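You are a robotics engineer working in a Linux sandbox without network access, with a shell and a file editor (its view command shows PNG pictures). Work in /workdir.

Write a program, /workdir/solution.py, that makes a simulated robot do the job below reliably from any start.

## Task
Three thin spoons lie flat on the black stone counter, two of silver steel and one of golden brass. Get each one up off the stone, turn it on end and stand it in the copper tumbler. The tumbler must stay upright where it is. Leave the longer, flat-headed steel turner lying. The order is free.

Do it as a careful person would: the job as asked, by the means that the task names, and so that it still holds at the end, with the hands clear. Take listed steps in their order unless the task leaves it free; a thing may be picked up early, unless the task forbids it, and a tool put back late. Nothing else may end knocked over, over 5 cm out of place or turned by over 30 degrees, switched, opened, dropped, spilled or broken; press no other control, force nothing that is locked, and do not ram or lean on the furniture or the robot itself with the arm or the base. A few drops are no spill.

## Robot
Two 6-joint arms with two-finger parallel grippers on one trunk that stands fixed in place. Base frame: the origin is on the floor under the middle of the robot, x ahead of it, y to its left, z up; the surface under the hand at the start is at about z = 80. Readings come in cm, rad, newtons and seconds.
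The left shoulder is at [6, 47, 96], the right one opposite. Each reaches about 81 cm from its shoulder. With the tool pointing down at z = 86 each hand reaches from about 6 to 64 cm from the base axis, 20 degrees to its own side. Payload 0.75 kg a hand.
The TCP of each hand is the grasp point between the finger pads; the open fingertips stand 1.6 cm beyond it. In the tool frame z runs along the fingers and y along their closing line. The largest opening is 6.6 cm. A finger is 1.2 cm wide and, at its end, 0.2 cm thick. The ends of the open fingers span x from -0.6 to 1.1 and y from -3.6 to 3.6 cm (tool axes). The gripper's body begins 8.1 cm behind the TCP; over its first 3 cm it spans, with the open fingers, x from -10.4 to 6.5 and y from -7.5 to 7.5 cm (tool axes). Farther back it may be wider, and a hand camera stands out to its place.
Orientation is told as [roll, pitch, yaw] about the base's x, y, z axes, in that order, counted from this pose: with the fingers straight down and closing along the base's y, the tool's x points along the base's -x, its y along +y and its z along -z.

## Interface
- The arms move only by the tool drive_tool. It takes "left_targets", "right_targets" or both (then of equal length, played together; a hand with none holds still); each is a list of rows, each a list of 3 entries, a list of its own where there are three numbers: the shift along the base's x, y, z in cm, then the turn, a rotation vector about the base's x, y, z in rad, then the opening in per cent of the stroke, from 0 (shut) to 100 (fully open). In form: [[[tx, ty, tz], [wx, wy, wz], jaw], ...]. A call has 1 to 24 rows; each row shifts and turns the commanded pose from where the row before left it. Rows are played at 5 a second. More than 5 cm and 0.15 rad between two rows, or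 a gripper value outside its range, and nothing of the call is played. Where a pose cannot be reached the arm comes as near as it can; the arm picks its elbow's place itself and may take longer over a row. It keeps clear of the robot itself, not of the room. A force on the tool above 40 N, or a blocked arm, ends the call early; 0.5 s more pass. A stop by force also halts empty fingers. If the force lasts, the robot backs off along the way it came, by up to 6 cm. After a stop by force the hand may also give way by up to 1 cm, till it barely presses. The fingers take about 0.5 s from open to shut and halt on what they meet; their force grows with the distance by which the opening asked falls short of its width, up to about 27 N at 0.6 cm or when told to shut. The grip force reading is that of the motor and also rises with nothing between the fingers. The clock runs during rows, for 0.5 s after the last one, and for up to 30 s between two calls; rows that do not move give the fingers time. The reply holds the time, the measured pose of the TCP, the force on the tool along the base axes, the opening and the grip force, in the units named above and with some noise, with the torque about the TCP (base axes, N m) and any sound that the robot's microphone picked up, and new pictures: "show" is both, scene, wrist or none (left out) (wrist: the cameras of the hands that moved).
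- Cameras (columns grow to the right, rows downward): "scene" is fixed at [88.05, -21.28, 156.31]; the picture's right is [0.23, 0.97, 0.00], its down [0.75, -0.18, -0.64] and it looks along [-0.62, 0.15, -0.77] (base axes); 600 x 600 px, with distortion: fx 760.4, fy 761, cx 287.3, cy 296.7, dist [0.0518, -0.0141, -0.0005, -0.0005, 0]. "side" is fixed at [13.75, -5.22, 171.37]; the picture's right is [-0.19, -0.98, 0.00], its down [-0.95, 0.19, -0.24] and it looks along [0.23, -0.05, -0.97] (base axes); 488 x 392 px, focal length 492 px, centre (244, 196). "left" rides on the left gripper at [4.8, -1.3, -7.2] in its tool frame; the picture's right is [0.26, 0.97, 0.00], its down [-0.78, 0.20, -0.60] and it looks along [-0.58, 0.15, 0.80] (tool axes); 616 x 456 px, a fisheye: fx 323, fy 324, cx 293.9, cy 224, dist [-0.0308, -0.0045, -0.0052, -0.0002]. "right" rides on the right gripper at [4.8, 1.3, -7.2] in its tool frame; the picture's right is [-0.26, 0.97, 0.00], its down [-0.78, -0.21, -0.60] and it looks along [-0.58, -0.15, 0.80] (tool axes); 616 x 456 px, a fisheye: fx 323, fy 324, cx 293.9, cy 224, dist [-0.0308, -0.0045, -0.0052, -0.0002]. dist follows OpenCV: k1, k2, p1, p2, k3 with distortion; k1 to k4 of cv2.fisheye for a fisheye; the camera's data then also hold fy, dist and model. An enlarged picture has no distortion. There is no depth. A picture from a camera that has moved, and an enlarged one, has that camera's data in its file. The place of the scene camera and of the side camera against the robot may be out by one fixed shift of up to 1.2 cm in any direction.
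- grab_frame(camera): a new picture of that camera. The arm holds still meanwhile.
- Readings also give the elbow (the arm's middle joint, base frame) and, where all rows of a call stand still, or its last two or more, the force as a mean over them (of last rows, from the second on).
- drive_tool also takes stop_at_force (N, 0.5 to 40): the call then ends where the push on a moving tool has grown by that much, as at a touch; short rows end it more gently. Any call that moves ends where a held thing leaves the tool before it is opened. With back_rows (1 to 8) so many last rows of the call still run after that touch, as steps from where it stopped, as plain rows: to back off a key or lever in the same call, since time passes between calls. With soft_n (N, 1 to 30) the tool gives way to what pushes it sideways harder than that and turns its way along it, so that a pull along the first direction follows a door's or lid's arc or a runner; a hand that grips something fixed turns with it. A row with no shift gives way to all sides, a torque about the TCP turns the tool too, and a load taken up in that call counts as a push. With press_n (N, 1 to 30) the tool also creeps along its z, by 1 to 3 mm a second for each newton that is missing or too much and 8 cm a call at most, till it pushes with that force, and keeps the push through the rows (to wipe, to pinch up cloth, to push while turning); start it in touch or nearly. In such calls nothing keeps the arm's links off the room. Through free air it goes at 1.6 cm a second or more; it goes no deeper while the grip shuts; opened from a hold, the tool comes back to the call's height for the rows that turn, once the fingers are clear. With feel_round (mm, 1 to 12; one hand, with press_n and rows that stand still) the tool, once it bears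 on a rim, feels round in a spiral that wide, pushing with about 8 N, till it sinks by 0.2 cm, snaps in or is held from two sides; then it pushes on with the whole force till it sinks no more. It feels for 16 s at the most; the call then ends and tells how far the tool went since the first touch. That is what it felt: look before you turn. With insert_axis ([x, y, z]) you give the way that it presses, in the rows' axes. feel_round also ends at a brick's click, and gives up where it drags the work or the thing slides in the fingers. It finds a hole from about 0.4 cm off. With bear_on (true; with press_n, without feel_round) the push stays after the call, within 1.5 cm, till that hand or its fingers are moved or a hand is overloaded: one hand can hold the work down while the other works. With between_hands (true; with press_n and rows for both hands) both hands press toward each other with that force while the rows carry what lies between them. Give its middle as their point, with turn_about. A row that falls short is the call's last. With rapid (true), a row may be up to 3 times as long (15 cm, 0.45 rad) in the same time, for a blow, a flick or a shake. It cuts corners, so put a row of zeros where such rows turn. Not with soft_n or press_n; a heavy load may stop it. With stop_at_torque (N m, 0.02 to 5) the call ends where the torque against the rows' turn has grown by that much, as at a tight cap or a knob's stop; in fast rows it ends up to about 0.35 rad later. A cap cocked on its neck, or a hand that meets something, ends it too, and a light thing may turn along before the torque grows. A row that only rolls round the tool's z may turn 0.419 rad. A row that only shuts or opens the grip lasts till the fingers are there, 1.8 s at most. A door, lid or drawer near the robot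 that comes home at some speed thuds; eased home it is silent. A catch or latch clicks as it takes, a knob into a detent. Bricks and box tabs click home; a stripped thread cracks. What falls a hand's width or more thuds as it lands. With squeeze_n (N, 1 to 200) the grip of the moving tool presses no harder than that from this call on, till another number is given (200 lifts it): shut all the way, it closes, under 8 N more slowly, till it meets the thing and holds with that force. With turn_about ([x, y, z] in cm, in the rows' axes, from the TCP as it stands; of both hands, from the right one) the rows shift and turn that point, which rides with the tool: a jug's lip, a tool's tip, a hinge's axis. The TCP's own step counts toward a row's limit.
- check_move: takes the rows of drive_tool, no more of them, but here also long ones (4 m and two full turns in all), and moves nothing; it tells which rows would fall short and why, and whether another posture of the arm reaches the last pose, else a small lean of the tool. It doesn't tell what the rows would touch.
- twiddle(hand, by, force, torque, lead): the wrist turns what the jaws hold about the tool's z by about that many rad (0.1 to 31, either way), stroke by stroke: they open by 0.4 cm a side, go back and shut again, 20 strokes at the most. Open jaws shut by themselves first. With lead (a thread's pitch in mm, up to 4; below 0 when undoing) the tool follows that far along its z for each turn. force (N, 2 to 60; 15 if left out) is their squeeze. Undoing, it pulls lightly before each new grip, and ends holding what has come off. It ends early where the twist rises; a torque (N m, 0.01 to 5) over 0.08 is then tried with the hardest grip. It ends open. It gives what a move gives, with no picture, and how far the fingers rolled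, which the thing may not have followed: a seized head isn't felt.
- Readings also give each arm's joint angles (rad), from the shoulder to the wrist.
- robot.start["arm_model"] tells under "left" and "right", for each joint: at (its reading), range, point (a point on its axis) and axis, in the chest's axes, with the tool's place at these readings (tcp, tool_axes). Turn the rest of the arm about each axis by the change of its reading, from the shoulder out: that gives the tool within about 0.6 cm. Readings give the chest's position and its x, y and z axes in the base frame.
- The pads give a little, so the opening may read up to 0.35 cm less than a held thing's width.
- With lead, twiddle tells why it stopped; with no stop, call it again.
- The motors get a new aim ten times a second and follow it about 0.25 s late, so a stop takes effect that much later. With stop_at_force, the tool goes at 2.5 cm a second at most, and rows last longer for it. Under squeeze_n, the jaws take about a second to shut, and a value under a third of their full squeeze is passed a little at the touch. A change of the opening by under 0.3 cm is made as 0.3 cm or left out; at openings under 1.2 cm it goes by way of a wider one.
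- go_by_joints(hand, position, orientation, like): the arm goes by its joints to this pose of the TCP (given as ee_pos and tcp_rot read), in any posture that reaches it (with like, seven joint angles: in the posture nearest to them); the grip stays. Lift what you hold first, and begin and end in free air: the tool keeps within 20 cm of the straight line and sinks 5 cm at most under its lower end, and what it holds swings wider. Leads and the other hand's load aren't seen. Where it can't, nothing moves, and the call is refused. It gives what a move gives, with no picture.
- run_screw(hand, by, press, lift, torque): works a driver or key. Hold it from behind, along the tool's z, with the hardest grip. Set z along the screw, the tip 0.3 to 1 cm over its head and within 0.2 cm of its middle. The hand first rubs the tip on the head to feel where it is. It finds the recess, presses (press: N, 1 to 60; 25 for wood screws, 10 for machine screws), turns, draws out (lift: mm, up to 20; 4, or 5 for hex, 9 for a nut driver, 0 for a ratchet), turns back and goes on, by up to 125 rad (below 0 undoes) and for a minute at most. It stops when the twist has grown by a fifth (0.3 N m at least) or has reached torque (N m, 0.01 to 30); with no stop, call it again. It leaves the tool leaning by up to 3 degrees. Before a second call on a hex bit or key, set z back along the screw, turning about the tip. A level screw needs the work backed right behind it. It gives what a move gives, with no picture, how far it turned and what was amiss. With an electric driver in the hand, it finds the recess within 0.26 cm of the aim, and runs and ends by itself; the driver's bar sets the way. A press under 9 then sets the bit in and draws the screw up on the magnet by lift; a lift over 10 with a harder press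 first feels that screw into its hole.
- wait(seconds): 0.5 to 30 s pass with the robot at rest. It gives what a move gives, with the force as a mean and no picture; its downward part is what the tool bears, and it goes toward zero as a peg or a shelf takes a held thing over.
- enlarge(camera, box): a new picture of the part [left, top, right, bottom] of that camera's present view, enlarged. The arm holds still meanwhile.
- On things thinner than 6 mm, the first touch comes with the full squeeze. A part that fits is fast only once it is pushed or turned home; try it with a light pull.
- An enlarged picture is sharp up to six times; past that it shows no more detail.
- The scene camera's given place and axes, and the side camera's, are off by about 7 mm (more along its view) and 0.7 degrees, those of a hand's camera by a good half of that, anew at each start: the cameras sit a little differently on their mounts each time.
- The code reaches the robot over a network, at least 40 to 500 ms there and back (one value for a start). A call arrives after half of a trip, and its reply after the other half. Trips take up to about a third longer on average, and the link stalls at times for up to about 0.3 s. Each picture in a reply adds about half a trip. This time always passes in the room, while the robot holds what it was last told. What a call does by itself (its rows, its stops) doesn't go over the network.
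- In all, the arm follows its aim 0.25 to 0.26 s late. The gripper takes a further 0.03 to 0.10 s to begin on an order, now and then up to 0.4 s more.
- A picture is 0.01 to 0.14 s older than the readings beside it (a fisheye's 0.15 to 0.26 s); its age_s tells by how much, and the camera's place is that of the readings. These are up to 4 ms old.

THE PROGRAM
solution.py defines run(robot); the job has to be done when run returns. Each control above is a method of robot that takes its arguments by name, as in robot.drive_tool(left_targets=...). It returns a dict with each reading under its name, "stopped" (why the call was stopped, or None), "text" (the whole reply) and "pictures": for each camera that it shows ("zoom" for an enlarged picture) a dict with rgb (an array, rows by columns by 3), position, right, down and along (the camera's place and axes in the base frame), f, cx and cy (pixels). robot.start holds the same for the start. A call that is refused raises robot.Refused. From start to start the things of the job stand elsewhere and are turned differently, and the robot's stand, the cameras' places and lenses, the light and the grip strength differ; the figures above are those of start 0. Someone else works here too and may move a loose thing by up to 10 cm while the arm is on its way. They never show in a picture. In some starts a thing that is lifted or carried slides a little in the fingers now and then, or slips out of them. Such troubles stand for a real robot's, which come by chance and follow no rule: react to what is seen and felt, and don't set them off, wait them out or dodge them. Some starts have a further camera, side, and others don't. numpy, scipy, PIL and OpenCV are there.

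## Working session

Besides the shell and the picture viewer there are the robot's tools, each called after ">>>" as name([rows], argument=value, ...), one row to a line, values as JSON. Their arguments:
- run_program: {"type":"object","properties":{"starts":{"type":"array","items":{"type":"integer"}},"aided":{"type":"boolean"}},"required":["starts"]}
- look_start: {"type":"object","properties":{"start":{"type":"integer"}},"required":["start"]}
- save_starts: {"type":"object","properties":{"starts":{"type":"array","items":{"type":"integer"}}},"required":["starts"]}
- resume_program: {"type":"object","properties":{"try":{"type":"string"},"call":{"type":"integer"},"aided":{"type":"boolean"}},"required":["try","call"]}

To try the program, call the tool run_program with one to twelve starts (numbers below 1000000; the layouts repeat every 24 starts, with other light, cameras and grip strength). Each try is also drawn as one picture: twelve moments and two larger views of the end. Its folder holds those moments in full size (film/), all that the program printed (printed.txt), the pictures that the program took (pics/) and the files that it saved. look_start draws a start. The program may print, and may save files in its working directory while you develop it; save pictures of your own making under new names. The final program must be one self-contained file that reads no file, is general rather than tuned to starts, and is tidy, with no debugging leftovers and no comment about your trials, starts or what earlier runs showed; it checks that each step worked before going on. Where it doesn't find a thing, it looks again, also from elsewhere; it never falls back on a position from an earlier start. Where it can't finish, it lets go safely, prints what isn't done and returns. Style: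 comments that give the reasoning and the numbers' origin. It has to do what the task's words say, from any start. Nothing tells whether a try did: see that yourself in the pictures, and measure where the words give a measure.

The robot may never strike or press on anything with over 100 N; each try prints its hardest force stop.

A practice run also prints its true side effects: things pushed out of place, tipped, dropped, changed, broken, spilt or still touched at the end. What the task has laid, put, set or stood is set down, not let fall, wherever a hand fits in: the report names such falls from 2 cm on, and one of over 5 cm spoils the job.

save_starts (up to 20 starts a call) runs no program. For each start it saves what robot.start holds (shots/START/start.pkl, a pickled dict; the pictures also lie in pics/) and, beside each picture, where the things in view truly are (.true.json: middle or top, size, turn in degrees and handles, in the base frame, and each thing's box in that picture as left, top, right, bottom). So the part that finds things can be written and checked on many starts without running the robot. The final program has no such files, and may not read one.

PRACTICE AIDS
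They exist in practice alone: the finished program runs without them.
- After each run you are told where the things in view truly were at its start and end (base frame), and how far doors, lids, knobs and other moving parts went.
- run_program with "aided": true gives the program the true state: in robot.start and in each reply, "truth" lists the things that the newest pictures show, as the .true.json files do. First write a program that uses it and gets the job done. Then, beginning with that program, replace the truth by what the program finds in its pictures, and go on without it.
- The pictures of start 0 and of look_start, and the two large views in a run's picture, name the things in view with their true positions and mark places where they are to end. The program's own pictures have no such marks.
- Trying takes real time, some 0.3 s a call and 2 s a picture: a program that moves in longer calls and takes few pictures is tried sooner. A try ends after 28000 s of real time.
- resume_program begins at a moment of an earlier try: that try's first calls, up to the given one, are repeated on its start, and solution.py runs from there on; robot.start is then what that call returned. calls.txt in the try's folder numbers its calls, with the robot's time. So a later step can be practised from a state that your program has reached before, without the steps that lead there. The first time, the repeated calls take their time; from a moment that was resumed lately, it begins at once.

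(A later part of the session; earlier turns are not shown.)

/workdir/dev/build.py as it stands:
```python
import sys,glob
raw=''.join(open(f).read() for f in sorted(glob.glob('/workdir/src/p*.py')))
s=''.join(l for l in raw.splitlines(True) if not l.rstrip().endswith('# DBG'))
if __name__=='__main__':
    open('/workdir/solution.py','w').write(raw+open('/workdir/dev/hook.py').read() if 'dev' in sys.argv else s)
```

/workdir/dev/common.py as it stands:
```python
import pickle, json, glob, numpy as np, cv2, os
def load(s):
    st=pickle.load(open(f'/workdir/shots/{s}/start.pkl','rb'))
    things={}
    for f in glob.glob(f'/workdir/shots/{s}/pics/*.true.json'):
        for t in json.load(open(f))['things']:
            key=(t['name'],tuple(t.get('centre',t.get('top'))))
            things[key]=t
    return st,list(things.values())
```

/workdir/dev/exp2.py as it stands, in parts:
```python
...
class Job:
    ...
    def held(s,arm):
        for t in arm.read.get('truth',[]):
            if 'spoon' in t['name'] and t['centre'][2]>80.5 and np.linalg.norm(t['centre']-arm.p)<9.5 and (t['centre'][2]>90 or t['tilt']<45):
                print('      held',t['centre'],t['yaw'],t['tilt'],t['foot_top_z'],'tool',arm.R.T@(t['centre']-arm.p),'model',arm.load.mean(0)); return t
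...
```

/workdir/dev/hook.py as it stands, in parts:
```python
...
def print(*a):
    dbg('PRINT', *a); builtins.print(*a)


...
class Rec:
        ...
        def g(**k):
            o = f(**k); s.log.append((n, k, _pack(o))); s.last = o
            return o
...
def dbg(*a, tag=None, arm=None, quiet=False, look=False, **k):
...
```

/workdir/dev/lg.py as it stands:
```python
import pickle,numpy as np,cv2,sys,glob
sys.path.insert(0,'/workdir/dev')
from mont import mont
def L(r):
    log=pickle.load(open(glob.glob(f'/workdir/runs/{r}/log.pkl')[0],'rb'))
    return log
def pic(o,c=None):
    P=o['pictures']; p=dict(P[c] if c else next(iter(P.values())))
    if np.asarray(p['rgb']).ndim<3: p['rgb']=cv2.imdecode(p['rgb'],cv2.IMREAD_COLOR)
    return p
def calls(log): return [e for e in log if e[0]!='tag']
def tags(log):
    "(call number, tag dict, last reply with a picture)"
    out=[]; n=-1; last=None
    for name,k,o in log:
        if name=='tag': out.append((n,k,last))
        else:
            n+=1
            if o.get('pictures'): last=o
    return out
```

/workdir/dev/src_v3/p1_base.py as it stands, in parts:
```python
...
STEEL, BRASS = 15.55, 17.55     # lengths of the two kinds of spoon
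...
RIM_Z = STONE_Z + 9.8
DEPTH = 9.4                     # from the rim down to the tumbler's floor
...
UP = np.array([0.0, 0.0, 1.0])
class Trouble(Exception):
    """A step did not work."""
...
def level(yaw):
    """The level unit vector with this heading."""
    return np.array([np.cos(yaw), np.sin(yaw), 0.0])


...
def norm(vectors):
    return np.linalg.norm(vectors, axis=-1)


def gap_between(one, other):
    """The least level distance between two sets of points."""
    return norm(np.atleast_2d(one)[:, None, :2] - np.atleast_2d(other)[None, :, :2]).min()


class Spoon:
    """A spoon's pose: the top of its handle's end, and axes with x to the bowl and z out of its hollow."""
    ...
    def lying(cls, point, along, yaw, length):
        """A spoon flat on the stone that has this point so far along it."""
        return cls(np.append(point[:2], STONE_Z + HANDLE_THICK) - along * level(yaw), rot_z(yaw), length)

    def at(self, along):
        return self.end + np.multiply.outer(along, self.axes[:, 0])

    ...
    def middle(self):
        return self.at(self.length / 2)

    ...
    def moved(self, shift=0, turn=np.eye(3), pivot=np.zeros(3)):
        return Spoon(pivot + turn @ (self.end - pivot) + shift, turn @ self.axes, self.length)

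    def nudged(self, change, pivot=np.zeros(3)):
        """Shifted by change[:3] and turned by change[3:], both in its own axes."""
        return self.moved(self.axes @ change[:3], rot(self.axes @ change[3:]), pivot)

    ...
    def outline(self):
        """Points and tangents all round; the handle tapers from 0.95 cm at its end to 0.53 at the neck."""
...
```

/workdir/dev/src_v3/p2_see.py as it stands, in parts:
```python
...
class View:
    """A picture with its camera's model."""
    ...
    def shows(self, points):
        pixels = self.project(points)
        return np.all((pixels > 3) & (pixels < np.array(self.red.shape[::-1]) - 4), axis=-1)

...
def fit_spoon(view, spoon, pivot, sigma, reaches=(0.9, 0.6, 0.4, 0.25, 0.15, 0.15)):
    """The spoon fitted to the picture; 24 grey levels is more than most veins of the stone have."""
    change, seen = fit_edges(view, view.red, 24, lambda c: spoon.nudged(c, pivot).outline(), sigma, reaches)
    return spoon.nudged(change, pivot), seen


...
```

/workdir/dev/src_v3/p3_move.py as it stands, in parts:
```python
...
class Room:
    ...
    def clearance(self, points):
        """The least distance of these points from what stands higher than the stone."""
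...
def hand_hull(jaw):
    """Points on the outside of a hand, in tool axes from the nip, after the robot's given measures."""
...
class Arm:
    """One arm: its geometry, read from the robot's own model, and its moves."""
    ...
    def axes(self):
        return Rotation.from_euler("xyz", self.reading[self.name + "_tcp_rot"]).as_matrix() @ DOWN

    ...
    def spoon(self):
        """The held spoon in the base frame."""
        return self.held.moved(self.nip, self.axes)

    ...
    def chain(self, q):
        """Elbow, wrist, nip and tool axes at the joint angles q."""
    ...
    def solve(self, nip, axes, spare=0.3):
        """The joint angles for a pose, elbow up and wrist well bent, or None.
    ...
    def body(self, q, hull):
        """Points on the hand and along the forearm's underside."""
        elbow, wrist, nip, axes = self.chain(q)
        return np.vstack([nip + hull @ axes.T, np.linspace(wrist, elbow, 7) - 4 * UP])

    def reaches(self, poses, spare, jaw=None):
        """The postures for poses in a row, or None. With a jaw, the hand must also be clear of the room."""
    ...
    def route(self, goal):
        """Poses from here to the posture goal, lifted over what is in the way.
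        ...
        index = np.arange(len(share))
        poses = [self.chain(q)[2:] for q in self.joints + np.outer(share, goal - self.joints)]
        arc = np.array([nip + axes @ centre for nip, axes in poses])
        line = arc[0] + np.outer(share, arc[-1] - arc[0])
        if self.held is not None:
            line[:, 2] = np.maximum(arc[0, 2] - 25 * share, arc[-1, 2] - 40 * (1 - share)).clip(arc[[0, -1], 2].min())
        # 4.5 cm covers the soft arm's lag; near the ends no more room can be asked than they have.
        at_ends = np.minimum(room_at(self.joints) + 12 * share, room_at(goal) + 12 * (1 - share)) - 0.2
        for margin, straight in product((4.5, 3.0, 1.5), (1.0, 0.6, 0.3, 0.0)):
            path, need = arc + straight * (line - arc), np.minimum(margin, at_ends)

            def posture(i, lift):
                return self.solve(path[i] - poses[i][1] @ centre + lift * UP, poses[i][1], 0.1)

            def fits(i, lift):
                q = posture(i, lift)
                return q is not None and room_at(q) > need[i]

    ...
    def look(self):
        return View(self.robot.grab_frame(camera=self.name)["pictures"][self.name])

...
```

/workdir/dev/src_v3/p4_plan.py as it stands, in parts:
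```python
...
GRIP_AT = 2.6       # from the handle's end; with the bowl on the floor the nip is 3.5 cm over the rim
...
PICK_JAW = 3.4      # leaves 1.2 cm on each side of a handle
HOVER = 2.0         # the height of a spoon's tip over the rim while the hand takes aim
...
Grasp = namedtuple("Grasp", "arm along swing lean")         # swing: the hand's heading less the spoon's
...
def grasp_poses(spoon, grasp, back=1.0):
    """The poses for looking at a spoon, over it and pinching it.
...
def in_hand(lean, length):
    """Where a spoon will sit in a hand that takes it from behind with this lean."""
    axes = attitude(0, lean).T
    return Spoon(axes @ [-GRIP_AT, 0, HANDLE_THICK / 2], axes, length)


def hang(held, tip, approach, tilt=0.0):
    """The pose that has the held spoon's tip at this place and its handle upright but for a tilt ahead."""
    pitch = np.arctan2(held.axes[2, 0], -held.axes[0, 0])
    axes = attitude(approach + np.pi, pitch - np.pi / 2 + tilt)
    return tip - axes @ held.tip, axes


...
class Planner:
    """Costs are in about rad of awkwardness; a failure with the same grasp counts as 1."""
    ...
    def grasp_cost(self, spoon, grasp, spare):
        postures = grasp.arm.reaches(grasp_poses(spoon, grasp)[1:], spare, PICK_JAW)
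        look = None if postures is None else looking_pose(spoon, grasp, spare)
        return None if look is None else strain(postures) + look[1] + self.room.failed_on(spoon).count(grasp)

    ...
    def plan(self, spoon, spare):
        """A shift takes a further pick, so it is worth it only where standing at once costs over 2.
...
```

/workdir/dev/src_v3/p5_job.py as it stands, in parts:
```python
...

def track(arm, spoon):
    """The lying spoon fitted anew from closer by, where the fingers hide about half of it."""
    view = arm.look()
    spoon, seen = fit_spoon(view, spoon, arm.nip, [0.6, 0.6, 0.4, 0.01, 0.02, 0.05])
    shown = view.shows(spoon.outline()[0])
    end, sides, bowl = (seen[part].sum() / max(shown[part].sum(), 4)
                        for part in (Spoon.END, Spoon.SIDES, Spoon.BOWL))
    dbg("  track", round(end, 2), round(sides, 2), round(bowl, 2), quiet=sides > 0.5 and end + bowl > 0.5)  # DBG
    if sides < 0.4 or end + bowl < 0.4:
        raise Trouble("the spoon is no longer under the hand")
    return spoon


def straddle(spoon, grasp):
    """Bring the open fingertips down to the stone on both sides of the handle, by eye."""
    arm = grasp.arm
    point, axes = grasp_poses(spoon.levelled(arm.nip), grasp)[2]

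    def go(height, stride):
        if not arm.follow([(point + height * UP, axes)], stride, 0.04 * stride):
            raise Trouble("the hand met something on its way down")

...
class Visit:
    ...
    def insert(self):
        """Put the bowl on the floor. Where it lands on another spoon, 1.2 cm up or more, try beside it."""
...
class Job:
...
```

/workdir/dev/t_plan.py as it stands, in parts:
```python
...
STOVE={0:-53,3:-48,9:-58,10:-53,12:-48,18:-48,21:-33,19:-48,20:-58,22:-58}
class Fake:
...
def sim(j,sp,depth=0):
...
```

View /workdir/dev/m.png

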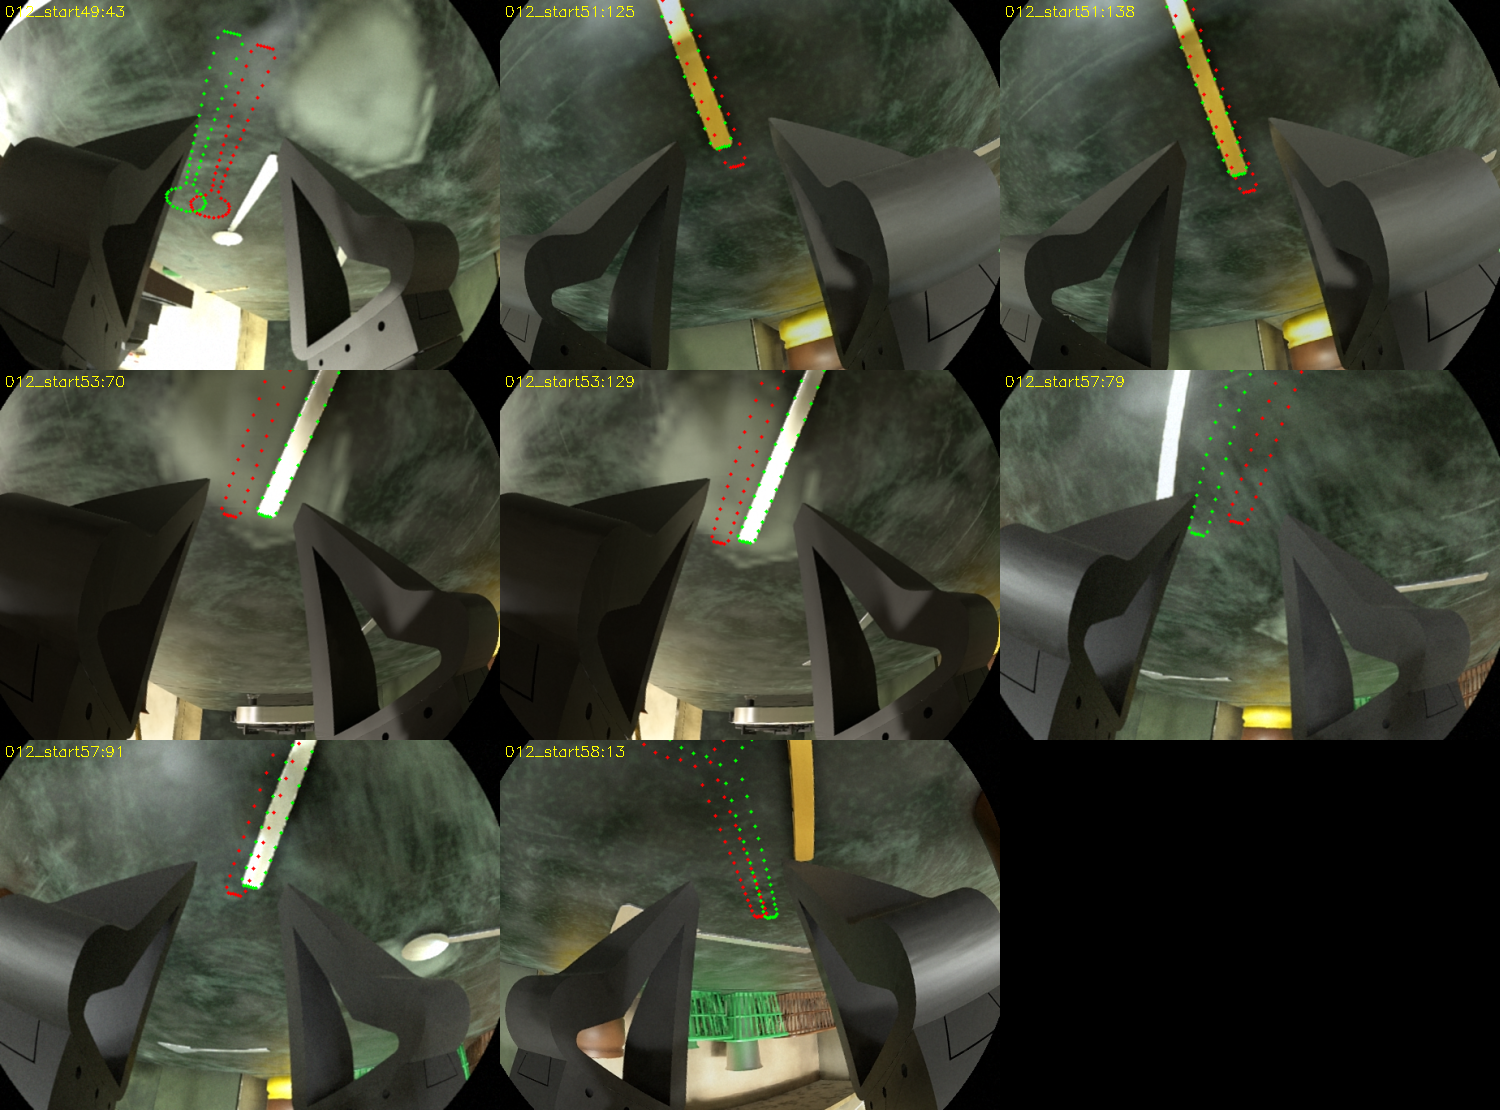

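```bash
cd /workdir && python3 - <<'EOF'
def sub(f,a,b):
    s=open(f).read(); assert s.count(a)==1,(f,a,s.count(a)); open(f,'w').write(s.replace(a,b))
s=open('src/p5_job.py').read()
a=s.index('def track(arm, spoon):'); b=s.index('def straddle(')
s=s[:a]+'''def track(arm, spoon):
    """The lying spoon fitted anew from closer by, where the fingers hide about half of it.

    After a way of 15 cm the wrist's error may put it 1.5 cm from where it is expected. That is
    beyond the reach of one fit, so fits begin all round that place.
    """
    view, fits = arm.look(), []
    for offset in product((0, -1.2, 1.2), (0, -1, 1)):
        fit, seen = fit_spoon(view, spoon.nudged([*offset, 0, 0, 0, 0]), arm.nip, [0.6, 0.6, 0.4, 0.01, 0.02, 0.05])
        shown = view.shows(fit.outline()[0])
        end, sides, bowl = ((seen & shown)[part].sum() / max(shown[part].sum(), 4)
                            for part in (Spoon.END, Spoon.SIDES, Spoon.BOWL))
        if sides >= 0.4 and end + bowl >= 0.4:
            fits.append((sides + (end + bowl) / 2 - 0.1 * norm(offset), fit))
    dbg("  track", [round(f[0], 2) for f in fits], quiet=len(fits) > 0 and max(f[0] for f in fits) > 1.2)  # DBG
    if not fits:
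        raise Trouble("the spoon is no longer under the hand")
    return max(fits, key=lambda pair: pair[0])[1]


'''+s[b:]
open('src/p5_job.py','w').write(s)
EOF
cat > dev/t_track4.py <<'EOF'
import sys,os; sys.path.insert(0,'/workdir/dev')
from lg import *
from build import s as SRC
exec(SRC)
np.set_printoptions(precision=2,suppress=True,linewidth=200)
rows=pickle.load(open('/tmp/rp_a.pkl','rb'))[0]+pickle.load(open('/tmp/rp_b.pkl','rb'))[0]
n=0
for R in rows:
    p=dict(R['pic']); p['rgb']=cv2.imdecode(p['rgb'],cv2.IMREAD_COLOR)
    class A: nip=R['nip']; look=staticmethod(lambda:View(p))
    try: out=track(A,Spoon(**R['spoon']))
    except Trouble: out=None
    n+=1; al=R['grasp'][0]
    if out is None or not R['ok']: print(R['run'],R['call'],R['ok'],out is not None)
    else:
        d=out.axes.T@(out.at(al)-Spoon(**R['out']).at(al))
        if norm(d)>.1: print(R['run'],R['call'],R['k'],'differs',d)
print(n)
EOF
python3 dev/t_track4.py
cat > dev/t_route.py <<'EOF'
import sys,os; sys.path.insert(0,'/workdir/dev')
from lg import *
from common import load
from build import s as SRC
exec(SRC)
np.set_printoptions(precision=2,suppress=True,linewidth=200)
RT=pickle.load(open('/tmp/rp_a.pkl','rb'))[1]+pickle.load(open('/tmp/rp_b.pkl','rb'))[1]
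for R in RT:
    class F: start=calls(L(R['run']))[0][2]
    room=Room(); room.rim,room.lean_to,room.stove_side=R['room']; arm=Arm(F,R['name'],room); arm.reading=R['reading']; arm.jaw=R['jaw']; arm.held=None if R['held'] is None else Spoon(**R['held'])
    print(R['run'],R['call'],R['room'],'\n from',arm.joints,arm.nip,'\n to',R['goal'],arm.chain(R['goal'])[2],'\n lim',arm.limits.T)
    hull=hand_hull(arm.jaw) if arm.held is None else np.vstack([hand_hull(arm.jaw),arm.held.spine])
    for s in np.linspace(0,1,9):
        q=arm.joints+s*(R['goal']-arm.joints); nip,ax=arm.chain(q)[2:]; P=arm.body(q,hull)
        print('  ',s,nip,round(room.clearance(P),1),round(P[:,2].min()-80,1),[arm.solve(nip+l*UP,ax,.1) is not None for l in (0,4,8,12,16,20)])
    try: print(len(arm.route(R['goal'])))
    except Trouble as e: print(e)
EOF
python3 dev/t_route.py
```

```text
012_start49 43 False False
012_start51 125 False True
012_start51 138 False True
012_start53 70 False True
012_start53 129 False True
012_start53 142 0 differs [-0.08 -0.1  -0.45]
012_start57 79 False False
012_start57 91 False True
012_start58 13 False False
156
012_start53 60 (array([41.76, -1.18, 90.47]), np.float64(0.0), np.float64(-51.0)) 
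 from [ 1.31  0.51  1.43 -1.5   1.27 -1.23] [ 39.55   0.73 105.18] 
 to [ 0.69  1.08  0.37 -0.16  1.76  1.98] [52.18 12.26 87.15] 
 lim [[-3.05 -1.82  0.03 -3.05 -1.83 -3.05]
 [ 3.05  1.22  3.11  3.05  2.2   3.05]]
   0.0 [ 39.55   0.73 105.15] 6.1 16.0 [True, True, True, True, True, True]
   0.125 [ 42.89   3.52 102.76] 4.2 14.9 [True, True, True, True, True, True]
   0.25 [ 45.37   6.08 100.01] 2.4 15.8 [True, True, True, True, True, False]
   0.375 [47.14  8.19 97.11] 1.8 13.9 [True, True, True, True, False, False]
   0.5 [48.42  9.75 94.3 ] -1.1 11.6 [True, True, True, False, False, False]
   0.625 [49.41 10.78 91.78] -1.7 9.7 [True, True, True, False, False, False]
   0.75 [50.32 11.41 89.7 ] -1.1 8.5 [True, True, False, False, False, False]
   0.875 [51.23 11.83 88.15] 0.9 7.7 [True, False, False, False, False, False]
   1.0 [52.18 12.26 87.15] 3.7 7.0 [True, False, False, False, False, False]
there is no free way for the left arm
012_start69 53 (array([30.76, -6.77, 89.29]), None, np.float64(-29.5)) 
 from [ 0.84  1.02  0.65  0.33  1.31 -1.15] [42.55 -3.17 83.07] 
 to [ 1.47  0.48  1.19 -1.18  1.28 -1.59] [ 30.44  -5.3  108.96] 
 lim [[-3.05 -1.82  0.03 -3.05 -1.83 -3.05]
 [ 3.05  1.22  3.11  3.05  2.2   3.05]]
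   0.0 [42.58 -3.18 83.08] 4.1 2.8 [True, True, False, False, False, False]
   0.125 [41.1  -2.99 84.22] 3.1 2.1 [True, True, True, False, False, False]
   0.25 [39.9  -2.82 86.03] 0.9 1.3 [True, True, True, False, False, False]
   0.375 [38.86 -2.78 88.52] -1.0 1.3 [True, True, True, False, False, False]
   0.5 [37.8  -2.94 91.64] -2.6 2.1 [True, True, True, False, False, False]
   0.625 [36.59 -3.32 95.34] -3.3 3.7 [True, True, True, False, False, False]
   0.75 [35.04 -3.9  99.53] -2.3 6.4 [True, True, True, True, False, False]
   0.875 [ 33.03  -4.6  104.11] 0.1 9.9 [True, True, True, True, False, False]
   1.0 [ 30.44  -5.3  108.96] 4.5 14.3 [True, True, True, True, False, False]
there is no free way for the left arm
```

```bash
cd /workdir && python3 - <<'EOF'
def sub(f,a,b):
    s=open(f).read(); assert s.count(a)==1,(f,a,s.count(a)); open(f,'w').write(s.replace(a,b))
P3='src/p3_move.py'
sub(P3,'''        for margin, straight in product((4.5, 3.0, 1.5), (1.0, 0.6, 0.3, 0.0)):
''','''        ways_out = [UP]
        if self.room.rim is not None:       # where the arm can't rise over the tumbler, it goes round
            x, y, _ = min(arc[[0, -1]], key=lambda point: point[2]) - self.room.rim
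            ways_out += [0.7 * (UP + level(np.arctan2(y, x) + turn)) for turn in (0, 0.8, -0.8)]
        for margin, out, straight in product((4.5, 3.0, 1.5), ways_out, (1.0, 0.6, 0.3, 0.0)):
''')
sub(P3,'''poses[i][1] @ centre + lift * UP, poses''','''poses[i][1] @ centre + lift * out, poses''')
EOF
python3 dev/t_route.py | grep -vE "^  "
cat > dev/t_fuzz.py <<'EOF'
"planner and routes on layouts with one thing moved by up to 10 cm"
import sys; sys.path.insert(0,'dev')
import t_plan as P
from t_plan import *
STOVE[16]=-59
rng=np.random.default_rng(int(sys.argv[1])); t0=time.time(); n=bad=0
while time.time()-t0<float(sys.argv[2]):
    k=int(rng.integers(24)); st,T=load(k); j=Job(Fake(st)); j.room.rim_is_rough=False; j.room.stove_side=STOVE.get(k,-45)+5
    j.room.rim=np.array([t for t in T if t['name']=='copper tumbler'][0]['centre'][:2]+[RIM_Z])
    S=[Spoon.lying(np.array(t['centre']),(t['size'][0]+.55)/2,np.radians(t['yaw']),t['size'][0]+.55) for t in T if 'spoon' in t['name']]
    i=int(rng.integers(len(S))); d=rng.uniform(4,10)*level(rng.uniform(0,6.28)); new=S[i].moved(d)
    if gap_between(new.spine,j.room.rim)<5.5 or any(gap_between(new.spine,s.spine)<3 for s in S if s is not S[i]) or new.middle[0]<30 or new.middle[1]<j.room.stove_side+3: continue
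    S[i]=new; j.room.lying=S
    o=' | '.join(('*' if sp is new else '')+sim(j,sp) for sp in sorted(S,key=lambda s:gap_between(s.spine,j.room.rim))); n+=1
    if 'NOPLAN' in o or 'TROUBLE' in o or '??' in o: bad+=1; print(k,'rim',j.room.rim[:2],'stove',j.room.stove_side,'spoon',new.middle[:2],round(np.degrees(new.yaw)),'gap %.1f'%gap_between(new.spine,j.room.rim),o,flush=True)
print(bad,'of',n)
EOF
(OMP_NUM_THREADS=1 python3 dev/t_fuzz.py 1 500 > /tmp/fz1 2>&1 &); OMP_NUM_THREADS=1 python3 dev/t_fuzz.py 2 500 > /tmp/fz2 2>&1; for i in $(seq 30); do pgrep -f t_fuzz.py >/dev/null || break; sleep 2; done; cat /tmp/fz1 /tmp/fz2
```

```text
012_start53 60 (array([41.76, -1.18, 90.47]), np.float64(0.0), np.float64(-51.0)) 
 from [ 1.31  0.51  1.43 -1.5   1.27 -1.23] [ 39.55   0.73 105.18] 
 to [ 0.69  1.08  0.37 -0.16  1.76  1.98] [52.18 12.26 87.15] 
 lim [[-3.05 -1.82  0.03 -3.05 -1.83 -3.05]
 [ 3.05  1.22  3.11  3.05  2.2   3.05]]
26
012_start69 53 (array([30.76, -6.77, 89.29]), None, np.float64(-29.5)) 
 from [ 0.84  1.02  0.65  0.33  1.31 -1.15] [42.55 -3.17 83.07] 
 to [ 1.47  0.48  1.19 -1.18  1.28 -1.59] [ 30.44  -5.3  108.96] 
 lim [[-3.05 -1.82  0.03 -3.05 -1.83 -3.05]
 [ 3.05  1.22  3.11  3.05  2.2   3.05]]
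26
16 rim [57.   2.3] stove -54 spoon [48.1 19.1] -176 gap 17.4 *l10 c1.5 a0 | SHIFT(l15 c0.7 sw3.1)>l10 c0.8 a-10 | NOPLAN
16 rim [57.   2.3] stove -54 spoon [63.8 13.7] -176 gap 10.9 *SHIFT(l40 c3.0 sw2.8)>l20 c0.4 a-10 | SHIFT(l15 c0.6 sw3.1)>l10 c0.6 a-10 | NOPLAN
16 rim [57.   2.3] stove -54 spoon [53.7 34.9] 158 gap 30.0 SHIFT(l15 c0.8 sw3.1)>l20 c0.4 a-10 | SHIFT(r15 c1.4 sw0.0)>l10 c0.6 a-10 | *NOPLAN
16 rim [57.   2.3] stove -54 spoon [61.  21.7] -176 gap 19.1 *SHIFT(l15 c1.2 sw3.1)>l20 c0.4 a-10 | SHIFT(l15 c0.6 sw3.1)>l10 c0.6 a-10 | NOPLAN
16 rim [57.   2.3] stove -54 spoon [ 54.8 -23.1] -34 gap 22.5 SHIFT(l15 c0.9 sw3.1)>l20 c0.4 a-10 | *SHIFT(r15 c1.5 sw0.0)>l10 c0.6 a-10 | NOPLAN
16 rim [57.   2.3] stove -54 spoon [62.4 26.3] 158 gap 24.2 SHIFT(l15 c0.9 sw3.1)>l20 c0.4 a-10 | *SHIFT(l15 c1.1 sw3.1)>l10 c0.6 a-10 | NOPLAN
16 rim [57.   2.3] stove -54 spoon [47.3 27.1] 158 gap 22.0 SHIFT(l15 c1.1 sw3.1)>l20 c0.4 a-10 | *SHIFT(l15 c0.6 sw3.1)>l10 c0.6 a-10 | NOPLAN
16 rim [57.   2.3] stove -54 spoon [65.  12.1] -176 gap 9.3 *SHIFT(l40 c3.7 sw2.5)>l20 c0.4 a-10 | SHIFT(l15 c0.6 sw3.1)>l10 c0.6 a-10 | NOPLAN
16 rim [57.   2.3] stove -54 spoon [47.  30.3] 158 gap 25.2 SHIFT(l15 c0.9 sw3.1)>l20 c0.4 a-10 | *SHIFT(l15 c0.6 sw3.1)>l10 c0.6 a-10 | NOPLAN
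16 rim [57.   2.3] stove -54 spoon [62.5 20.7] -176 gap 18.0 *SHIFT(l15 c1.2 sw3.1)>l20 c0.4 a-10 | SHIFT(l15 c0.6 sw3.1)>l10 c0.6 a-10 | NOPLAN
16 rim [57.   2.3] stove -54 spoon [62.4 26.5] 158 gap 24.5 SHIFT(l15 c0.9 sw3.1)>l20 c0.4 a-10 | *SHIFT(l15 c1.1 sw3.1)>l10 c0.6 a-10 | NOPLAN
16 rim [57.   2.3] stove -54 spoon [ 42.6 -25.3] -34 gap 31.0 SHIFT(l15 c0.9 sw3.1)>l20 c0.4 a-10 | SHIFT(l15 c0.6 sw3.1)>l10 c0.6 a-10 | *NOPLAN
16 rim [57.   2.3] stove -54 spoon [58.7 32.6] 158 gap 28.8 SHIFT(l15 c0.8 sw3.1)>l20 c0.4 a-10 | SHIFT(r15 c1.4 sw0.0)>l10 c0.6 a-10 | *NOPLAN
22 rim [39.5  2.3] stove -53 spoon [71.8 24.9] 69 gap 33.2 r10 c0.9 a0 | l20 c0.5 a0 | *NOPLAN
16 rim [57.   2.3] stove -54 spoon [ 40.1 -19.5] -34 gap 27.5 SHIFT(l15 c0.9 sw3.1)>l20 c0.4 a-10 | SHIFT(l15 c0.6 sw3.1)>l10 c0.6 a-10 | *NOPLAN
22 rim [39.5  2.3] stove -53 spoon [70.8 24.7] 69 gap 32.3 r10 c0.9 a0 | l20 c0.5 a0 | *NOPLAN
21 rim [29.  -7.5] stove -28 spoon [71.  13.6] -143 gap 39.4 SHIFT(r40 c2.9 sw3.1)>l20 c0.2 a-10 | l20 c0.8 a-10 | *NOPLAN
16 rim [57.   2.3] stove -54 spoon [50.5 14. ] -176 gap 12.1 *SHIFT(l15 c0.6 sw3.1)>l20 c0.4 a-10 | SHIFT(l15 c0.6 sw3.1)>l10 c0.6 a-10 | NOPLAN
16 rim [57.   2.3] stove -54 spoon [ 48.4 -31.6] -34 gap 33.1 SHIFT(l15 c0.9 sw3.1)>l20 c0.4 a-10 | SHIFT(l15 c0.6 sw3.1)>l10 c0.6 a-10 | *NOPLAN
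16 rim [57.   2.3] stove -54 spoon [ 53.5 -22. ] -34 gap 22.2 SHIFT(l15 c0.9 sw3.1)>l20 c0.4 a-10 | *SHIFT(r15 c1.4 sw0.0)>l10 c0.6 a-10 | NOPLAN
16 rim [57.   2.3] stove -54 spoon [ 48.1 -16.5] -34 gap 20.6 SHIFT(l15 c0.9 sw3.1)>l20 c0.4 a-10 | *SHIFT(r15 c1.0 sw0.0)>l10 c0.6 a-10 | NOPLAN
21 rim [29.  -7.5] stove -28 spoon [67.5  8.9] -143 gap 34.3 SHIFT(r40 c2.9 sw3.1)>l20 c0.2 a-10 | *NOPLAN | l20 c0.8 a-10
16 rim [57.   2.3] stove -54 spoon [ 55.4 -29.5] -34 gap 28.4 SHIFT(l15 c0.9 sw3.1)>l20 c0.4 a-10 | SHIFT(l15 c0.6 sw3.1)>l10 c0.6 a-10 | *NOPLAN
16 rim [57.   2.3] stove -54 spoon [52.8 15.7] -176 gap 13.7 *SHIFT(l15 c0.7 sw3.1)>l20 c0.4 a-10 | SHIFT(l15 c0.6 sw3.1)>l10 c0.6 a-10 | NOPLAN
18 rim [ 44.7 -14.2] stove -43 spoon [41.7 12.6] 51 gap 22.2 r20 c0.0 a0 | NOPLAN | *r20 c0.1 a0
16 rim [57.   2.3] stove -54 spoon [51.3 19.1] -176 gap 17.2 *SHIFT(l15 c0.7 sw3.1)>l20 c0.4 a-10 | SHIFT(l15 c0.6 sw3.1)>l10 c0.6 a-10 | NOPLAN
16 rim [57.   2.3] stove -54 spoon [ 48.8 -18.8] -34 gap 22.1 SHIFT(l15 c0.9 sw3.1)>l20 c0.4 a-10 | *SHIFT(r15 c1.2 sw0.0)>l10 c0.6 a-10 | NOPLAN
16 rim [57.   2.3] stove -54 spoon [49.2 23.9] 158 gap 18.6 SHIFT(l15 c1.2 sw3.1)>l20 c0.4 a-10 | *SHIFT(l15 c0.6 sw3.1)>l10 c0.6 a-10 | NOPLAN
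16 rim [57.   2.3] stove -54 spoon [46.5 23.7] 158 gap 18.8 SHIFT(l15 c1.4 sw3.1)>l20 c0.4 a-10 | *SHIFT(l15 c0.4 sw3.1)>l10 c0.6 a-10 | NOPLAN
16 rim [57.   2.3] stove -54 spoon [ 45.2 -28.6] -34 gap 32.2 SHIFT(l15 c0.9 sw3.1)>l20 c0.4 a-10 | SHIFT(l15 c0.6 sw3.1)>l10 c0.6 a-10 | *NOPLAN
16 rim [57.   2.3] stove -54 spoon [ 38.  -25.5] -34 gap 33.7 SHIFT(l15 c0.9 sw3.1)>l20 c0.4 a-10 | SHIFT(l15 c0.6 sw3.1)>l10 c0.6 a-10 | *NOPLAN
16 rim [57.   2.3] stove -54 spoon [ 50.5 -29.4] -34 gap 30.1 SHIFT(l15 c0.9 sw3.1)>l20 c0.4 a-10 | SHIFT(l15 c0.6 sw3.1)>l10 c0.6 a-10 | *NOPLAN
16 rim [57.   2.3] stove -54 spoon [50.2 19.6] -176 gap 17.8 *SHIFT(l15 c0.7 sw3.1)>l20 c0.4 a-10 | SHIFT(l15 c0.6 sw3.1)>l10 c0.6 a-10 | NOPLAN
16 rim [57.   2.3] stove -54 spoon [ 53.6 -28.1] -34 gap 27.6 SHIFT(l15 c0.9 sw3.1)>l20 c0.4 a-10 | SHIFT(l15 c0.6 sw3.1)>l10 c0.6 a-10 | *NOPLAN
16 rim [57.   2.3] stove -54 spoon [ 43. -33.] -34 gap 37.1 SHIFT(l15 c0.9 sw3.1)>l20 c0.4 a-10 | SHIFT(l15 c0.6 sw3.1)>l10 c0.6 a-10 | *NOPLAN
16 rim [57.   2.3] stove -54 spoon [ 47.5 -14.9] -34 gap 19.6 SHIFT(l15 c0.9 sw3.1)>l20 c0.4 a-10 | *SHIFT(r15 c0.9 sw0.0)>l10 c0.6 a-10 | NOPLAN
16 rim [57.   2.3] stove -54 spoon [ 50.1 -28.2] -34 gap 29.2 SHIFT(l15 c0.9 sw3.1)>l20 c0.4 a-10 | SHIFT(l15 c0.6 sw3.1)>l10 c0.6 a-10 | *NOPLAN
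16 rim [57.   2.3] stove -54 spoon [ 42.9 -24. ] -34 gap 29.7 SHIFT(l15 c0.9 sw3.1)>l20 c0.4 a-10 | SHIFT(l15 c0.6 sw3.1)>l10 c0.6 a-10 | *NOPLAN
16 rim [57.   2.3] stove -54 spoon [ 55.6 -19.7] -34 gap 19.2 SHIFT(l15 c0.9 sw3.1)>l20 c0.4 a-10 | *SHIFT(r15 c1.4 sw0.0)>l10 c0.6 a-10 | NOPLAN
16 rim [57.   2.3] stove -54 spoon [65.3 14.4] -176 gap 11.5 *SHIFT(l30 c2.4 sw2.8)>l20 c0.4 a-10 | SHIFT(l15 c0.6 sw3.1)>l10 c0.6 a-10 | NOPLAN
16 rim [57.   2.3] stove -54 spoon [ 37.5 -25.5] -34 gap 33.9 SHIFT(l15 c0.9 sw3.1)>l20 c0.4 a-10 | SHIFT(l15 c0.6 sw3.1)>l10 c0.6 a-10 | *NOPLAN
41 of 795
16 rim [57.   2.3] stove -54 spoon [ 46.4 -34.5] -34 gap 36.5 SHIFT(l15 c0.9 sw3.1)>l20 c0.4 a-10 | SHIFT(l15 c0.6 sw3.1)>l10 c0.6 a-10 | *NOPLAN
16 rim [57.   2.3] stove -54 spoon [53.5 19.5] -176 gap 17.4 *SHIFT(l15 c0.8 sw3.1)>l20 c0.4 a-10 | SHIFT(l15 c0.6 sw3.1)>l10 c0.6 a-10 | NOPLAN
16 rim [57.   2.3] stove -54 spoon [ 45.2 -29.1] -34 gap 32.6 SHIFT(l15 c0.9 sw3.1)>l20 c0.4 a-10 | SHIFT(l15 c0.6 sw3.1)>l10 c0.6 a-10 | *NOPLAN
16 rim [57.   2.3] stove -54 spoon [51.3 10.9] -176 gap 9.0 *SHIFT(l30 c1.0 sw3.1)>l20 c0.4 a-10 | SHIFT(l15 c0.6 sw3.1)>l10 c0.6 a-10 | NOPLAN
16 rim [57.   2.3] stove -54 spoon [ 42.7 -27.7] -34 gap 32.8 SHIFT(l15 c0.9 sw3.1)>l20 c0.4 a-10 | SHIFT(l15 c0.6 sw3.1)>l10 c0.6 a-10 | *NOPLAN
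10 rim [45.4  1.4] stove -48 spoon [51.  -2.9] -134 gap 7.0 *NOPLAN | l20 c0.0 a0 | l20 c0.0 a0
16 rim [57.   2.3] stove -54 spoon [ 41.2 -32.4] -34 gap 37.6 SHIFT(l15 c0.9 sw3.1)>l20 c0.4 a-10 | SHIFT(l15 c0.6 sw3.1)>l10 c0.6 a-10 | *NOPLAN
16 rim [57.   2.3] stove -54 spoon [ 43.4 -22.5] -34 gap 28.1 SHIFT(l15 c0.9 sw3.1)>l20 c0.4 a-10 | SHIFT(l15 c0.6 sw3.1)>l10 c0.6 a-10 | *NOPLAN
16 rim [57.   2.3] stove -54 spoon [ 49.6 -30.5] -34 gap 31.5 SHIFT(l15 c0.9 sw3.1)>l20 c0.4 a-10 | SHIFT(l15 c0.6 sw3.1)>l10 c0.6 a-10 | *NOPLAN
16 rim [57.   2.3] stove -54 spoon [ 38.1 -27.5] -34 gap 35.3 SHIFT(l15 c0.9 sw3.1)>l20 c0.4 a-10 | SHIFT(l15 c0.6 sw3.1)>l10 c0.6 a-10 | *NOPLAN
16 rim [57.   2.3] stove -54 spoon [59.4 21.8] -176 gap 19.2 *SHIFT(l15 c1.1 sw3.1)>l20 c0.4 a-10 | SHIFT(l15 c0.6 sw3.1)>l10 c0.6 a-10 | NOPLAN
16 rim [57.   2.3] stove -54 spoon [ 51.2 -20.3] -34 gap 22.0 SHIFT(l15 c0.9 sw3.1)>l20 c0.4 a-10 | *SHIFT(r15 c1.3 sw0.0)>l10 c0.6 a-10 | NOPLAN
16 rim [57.   2.3] stove -54 spoon [52. 35.] 158 gap 29.9 SHIFT(l15 c0.8 sw3.1)>l20 c0.4 a-10 | SHIFT(r15 c1.4 sw0.0)>l10 c0.6 a-10 | *NOPLAN
16 rim [57.   2.3] stove -54 spoon [ 42.1 -26.9] -34 gap 32.5 SHIFT(l15 c0.9 sw3.1)>l20 c0.4 a-10 | SHIFT(l15 c0.6 sw3.1)>l10 c0.6 a-10 | *NOPLAN
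16 rim [57.   2.3] stove -54 spoon [ 43.4 -18. ] -34 gap 24.4 SHIFT(l15 c0.9 sw3.1)>l20 c0.4 a-10 | SHIFT(l15 c0.6 sw3.1)>l10 c0.6 a-10 | *NOPLAN
16 rim [57.   2.3] stove -54 spoon [ 55.  -25.1] -34 gap 24.3 SHIFT(l15 c0.9 sw3.1)>l20 c0.4 a-10 | SHIFT(l15 c0.6 sw3.1)>l10 c0.6 a-10 | *NOPLAN
16 rim [57.   2.3] stove -54 spoon [64.3 20. ] -176 gap 17.2 *SHIFT(l15 c1.5 sw3.1)>l20 c0.4 a-10 | SHIFT(l15 c0.6 sw3.1)>l10 c0.6 a-10 | NOPLAN
16 rim [57.   2.3] stove -54 spoon [61.4 12.7] -176 gap 10.1 *SHIFT(l40 c3.6 sw2.5)>l20 c0.4 a-10 | SHIFT(l15 c0.6 sw3.1)>l10 c0.6 a-10 | NOPLAN
16 rim [57.   2.3] stove -54 spoon [63.7 20. ] -176 gap 17.2 *SHIFT(l15 c1.4 sw3.1)>l20 c0.4 a-10 | SHIFT(l15 c0.6 sw3.1)>l10 c0.6 a-10 | NOPLAN
16 rim [57.   2.3] stove -54 spoon [59.8 26.7] 158 gap 23.7 SHIFT(l15 c0.9 sw3.1)>l20 c0.4 a-10 | *SHIFT(l15 c1.0 sw3.1)>l10 c0.6 a-10 | NOPLAN
16 rim [57.   2.3] stove -54 spoon [66.1 17.3] -176 gap 14.5 *SHIFT(l30 c1.7 sw3.1)>l20 c0.4 a-10 | SHIFT(l15 c0.6 sw3.1)>l10 c0.6 a-10 | NOPLAN
16 rim [57.   2.3] stove -54 spoon [ 40.6 -27.4] -34 gap 33.8 SHIFT(l15 c0.9 sw3.1)>l20 c0.4 a-10 | SHIFT(l15 c0.6 sw3.1)>l10 c0.6 a-10 | *NOPLAN
16 rim [57.   2.3] stove -54 spoon [43.3 29. ] 158 gap 24.7 SHIFT(l15 c0.8 sw3.1)>l20 c0.4 a-10 | *SHIFT(l15 c0.7 sw3.1)>l10 c0.6 a-10 | NOPLAN
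16 rim [57.   2.3] stove -54 spoon [58.6 36.4] 158 gap 32.4 SHIFT(l15 c0.8 sw3.1)>l20 c0.4 a-10 | SHIFT(r15 c1.4 sw0.0)>l10 c0.6 a-10 | *NOPLAN
16 rim [57.   2.3] stove -54 spoon [ 43.8 -32.5] -34 gap 36.2 SHIFT(l15 c0.9 sw3.1)>l20 c0.4 a-10 | SHIFT(l15 c0.6 sw3.1)>l10 c0.6 a-10 | *NOPLAN
16 rim [57.   2.3] stove -54 spoon [ 44.2 -31.1] -34 gap 34.9 SHIFT(l15 c0.9 sw3.1)>l20 c0.4 a-10 | SHIFT(l15 c0.6 sw3.1)>l10 c0.6 a-10 | *NOPLAN
10 rim [45.4  1.4] stove -48 spoon [53.8 -0.9] -134 gap 7.6 *NOPLAN | l20 c0.0 a0 | l20 c0.0 a0
16 rim [57.   2.3] stove -54 spoon [45.2 31.7] 158 gap 26.9 SHIFT(l15 c0.9 sw3.1)>l20 c0.4 a-10 | *SHIFT(l15 c0.7 sw3.1)>l10 c0.6 a-10 | NOPLAN
16 rim [57.   2.3] stove -54 spoon [ 49.8 -17.3] -34 gap 20.2 SHIFT(l15 c0.9 sw3.1)>l20 c0.4 a-10 | *SHIFT(r15 c1.1 sw0.0)>l10 c0.6 a-10 | NOPLAN
16 rim [57.   2.3] stove -54 spoon [52.  16.5] -176 gap 14.5 *SHIFT(l15 c0.7 sw3.1)>l20 c0.4 a-10 | SHIFT(l15 c0.6 sw3.1)>l10 c0.6 a-10 | NOPLAN
16 rim [57.   2.3] stove -54 spoon [47.1 34.2] 158 gap 29.1 SHIFT(l15 c0.9 sw3.1)>l20 c0.4 a-10 | SHIFT(r15 c1.4 sw0.0)>l10 c0.6 a-10 | *NOPLAN
16 rim [57.   2.3] stove -54 spoon [ 42.9 -30.7] -34 gap 35.2 SHIFT(l15 c0.9 sw3.1)>l20 c0.4 a-10 | SHIFT(l15 c0.6 sw3.1)>l10 c0.6 a-10 | *NOPLAN
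0 rim [ 48.9 -13.7] stove -48 spoon [51.8 -1.8] 175 gap 12.1 *NOPLAN | r10 c0.9 a0 | r20 c0.0 a0
16 rim [57.   2.3] stove -54 spoon [58.8 30.4] 158 gap 26.8 SHIFT(l15 c0.9 sw3.1)>l20 c0.4 a-10 | *SHIFT(l15 c0.9 sw3.1)>l10 c0.6 a-10 | NOPLAN
21 rim [29.  -7.5] stove -28 spoon [71.  12.5] -143 gap 38.9 SHIFT(r40 c2.9 sw3.1)>l20 c0.2 a-10 | l20 c0.8 a-10 | *NOPLAN
16 rim [57.   2.3] stove -54 spoon [ 51.7 -24.9] -34 gap 25.6 SHIFT(l15 c0.9 sw3.1)>l20 c0.4 a-10 | SHIFT(l15 c0.6 sw3.1)>l10 c0.6 a-10 | *NOPLAN
16 rim [57.   2.3] stove -54 spoon [63.1 21.8] -176 gap 19.1 *SHIFT(l15 c1.3 sw3.1)>l20 c0.4 a-10 | SHIFT(l15 c0.6 sw3.1)>l10 c0.6 a-10 | NOPLAN
10 rim [45.4  1.4] stove -48 spoon [57.9  0.4] -134 gap 9.7 *NOPLAN | l20 c0.0 a0 | l20 c0.0 a0
16 rim [57.   2.3] stove -54 spoon [ 54.9 -26.4] -34 gap 25.5 SHIFT(l15 c0.9 sw3.1)>l20 c0.4 a-10 | SHIFT(l15 c0.6 sw3.1)>l10 c0.6 a-10 | *NOPLAN
16 rim [57.   2.3] stove -54 spoon [ 38.7 -22.6] -34 gap 30.9 SHIFT(l15 c0.9 sw3.1)>l20 c0.4 a-10 | SHIFT(l15 c0.6 sw3.1)>l10 c0.6 a-10 | *NOPLAN
40 of 775
```

```bash
cd /workdir && grep -E "PLAN|rim " runs/012_start64/dbg.txt runs/010_start16/dbg.txt | cut -c1-150; cat > /tmp/q.py <<'EOF'
import sys; sys.path.insert(0,'/workdir/dev')
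from t_plan import *
st,T=load(16); j=Job(Fake(st)); rim=np.array([57,2.3,RIM_Z])
for arm in j.arms:
  for lean in np.radians([10,20,30,40]):
    out=[]
    for tilt in (0.12,.18,.21,.24):
        best=(-1,0)
        for a in np.radians(np.arange(-150,151,10)):
            stages = ((BRASS, HOVER + 8, 0), (STEEL, HOVER, 0), (BRASS, HOVER, tilt), (STEEL, -DEPTH, tilt))
            poses=[hang(in_hand(lean,L),rim+h*UP,a,t) for L,h,t in stages]
            sp=max([s for s in np.arange(0,6,.2) if arm.reaches(poses,s) is not None],default=-1)
            if sp>best[0]: best=(round(float(sp),1),round(np.degrees(a)))
        out.append(best)
    print(arm.name,round(np.degrees(lean)),out)
a=np.radians(-10); arm=j.arms[0]
for L,h,t in ((BRASS, HOVER + 8, 0), (STEEL, HOVER, 0), (BRASS, HOVER, .24), (STEEL, -DEPTH, .24)):
    print(arm.solve(*hang(in_hand(.17,L),rim+h*UP,a,t),0))
# other cases
for k,rim,stove,mid,yaw,L in ((10,(45.4,1.4),-48,(51,-2.9),-134,BRASS),(10,(45.4,1.4),-48,(57.9,.4),-134,BRASS),(0,(48.9,-13.7),-48,(51.8,-1.8),175,STEEL),(21,(29,-7.5),-28,(67.5,8.9),-143,STEEL),(22,(39.5,2.3),-53,(70.8,24.7),69,STEEL)):
    st,T=load(k); j=Job(Fake(st)); R=j.room; R.rim=np.array([*rim,RIM_Z]); R.rim_is_rough=False; R.stove_side=stove
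    sp=Spoon.lying(np.array(mid),L/2,np.radians(yaw),L); R.lying=[sp]; pl=Planner(j.arms,R)
    G=[Grasp(arm,al,f+s,le) for arm,al,f,s,le in product(j.arms,(GRIP_AT,5,7.5,10),(0,np.pi),(0,-.3,.3,-.6,.6),np.radians([15,0,30,-15,40]))]
    print(k,mid,'reach',sum(g.arm.reaches(grasp_poses(sp,g)[1:],.4) is not None for g in G),'clear',sum(g.arm.reaches(grasp_poses(sp,g)[1:],.4,PICK_JAW) is not None for g in G),'look',sum(pl.grasp_cost(sp,g,.4) is not None for g in G),'plan alone',pl.plan(sp,.4) is not None)
EOF
python3 /tmp/q.py
```

```text
runs/012_start64/dbg.txt:6| PLAN left 7.5 3.14 15 (array([46., 16.]), -160) 
runs/012_start64/dbg.txt:31| PLAN left 2.6 0 10 -10 
runs/012_start64/dbg.txt:37| rim [58.   5.7 89.4] high [56.2  3.8 89.2] low [56.8  4.4 89.1] plumb [ 4.6 -4.3 -0.2] 
runs/012_start64/dbg.txt:77| PLAN left 2.6 3.14 15 (array([54., 28.]), -120) 
runs/012_start64/dbg.txt:100| PLAN left 2.6 0 20 -10 
runs/012_start64/dbg.txt:109| rim [58.1  4.9 89.4] high [56.3  3.5 89.7] low [56.9  3.9 89.5] plumb [ 3.6 -4.4 -0.3] 
runs/012_start64/dbg.txt:131| PLAN left 2.6 0 10 -10 
runs/012_start64/dbg.txt:137| rim [58.3  5.6 89.3] high [56.4  4.  89.4] low [57.   4.5 89.4] plumb [ 4.  -4.6 -0.1] 
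runs/012_start64/dbg.txt:176| PLAN right 2.6 0 15 (array([ 42., -12.]), -60) 
runs/012_start64/dbg.txt:202| PLAN left 2.6 0 20 -70 
runs/012_start64/dbg.txt:212| rim [59.2  4.1 92.2] high [57.9  1.9 92. ] low [58.4  2.8 92. ] plumb [ 5.3 -3.1  0.1] 
runs/010_start16/dbg.txt:6| PLAN left 10.05 3.14 15 (array([50., 16.]), -120) 
runs/010_start16/dbg.txt:31| PLAN left 2.6 0 10 -10 
runs/010_start16/dbg.txt:38| rim [57.9  5.  88. ] high [56.5  3.5 88. ] low [57.   4.1 88. ] plumb [ 3.6 -3.5 -0.1] 
runs/010_start16/dbg.txt:75| PLAN left 2.6 3.14 15 (array([54., 28.]), -120) 
runs/010_start16/dbg.txt:87| PLAN left 2.6 3.14 15 (array([46., 32.]), -160) 
runs/010_start16/dbg.txt:100| PLAN left 5 3.14 15 (array([46., 32.]), -160) 
runs/010_start16/dbg.txt:117| PLAN right 2.6 0 15 (array([ 42., -12.]), -60) 
runs/010_start16/dbg.txt:141| PLAN left 2.6 0 20 -10 
runs/010_start16/dbg.txt:151| rim [57.5  4.8 87.9] high [55.9  2.9 88. ] low [56.4  3.5 87.8] plumb [ 3.8 -3.1 -0. ] 
runs/010_start16/dbg.txt:189| PLAN left 2.6 3.14 0 (array([46., 32.]), -160) 
runs/010_start16/dbg.txt:212| PLAN left 2.6 0 10 0 
runs/010_start16/dbg.txt:219| rim [57.8  4.9 87.6] high [56.4  3.7 87.7] low [56.9  4.1 87.6] plumb [ 3.1 -3.7 -0.1] 
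left 10 [(5.6, -70), (4.6, -70), (4.0, -70), (1.4, -80)]
left 20 [(3.4, -70), (3.4, -20), (1.6, -70), (0.4, -10)]
left 30 [(2.4, -30), (1.4, -50), (-1, 0), (-1, 0)]
left 40 [(-1, 0), (-1, 0), (-1, 0), (-1, 0)]
right 10 [(3.8, 20), (0.6, 10), (-1, 0), (-1, 0)]
right 20 [(2.0, 60), (1.2, 30), (-1, 0), (-1, 0)]
right 30 [(0.4, 50), (-1, 0), (-1, 0), (-1, 0)]
right 40 [(-1, 0), (-1, 0), (-1, 0), (-1, 0)]
[ 0.9  0.6  1.  -1.3  0.8 -1.7]
[ 0.9  0.6  1.3 -1.7  0.8 -1.3]
[ 0.9  0.7  0.8 -1.   0.8 -2. ]
[ 0.9  0.8  1.1 -1.4  0.7 -1.5]
10 (51, -2.9) reach 52 clear 0 look 0 plan alone False
10 (57.9, 0.4) reach 11 clear 0 look 0 plan alone False
0 (51.8, -1.8) reach 50 clear 19 look 18 plan alone True
21 (67.5, 8.9) reach 0 clear 0 look 0 plan alone False
22 (70.8, 24.7) reach 0 clear 0 look 0 plan alone False
```

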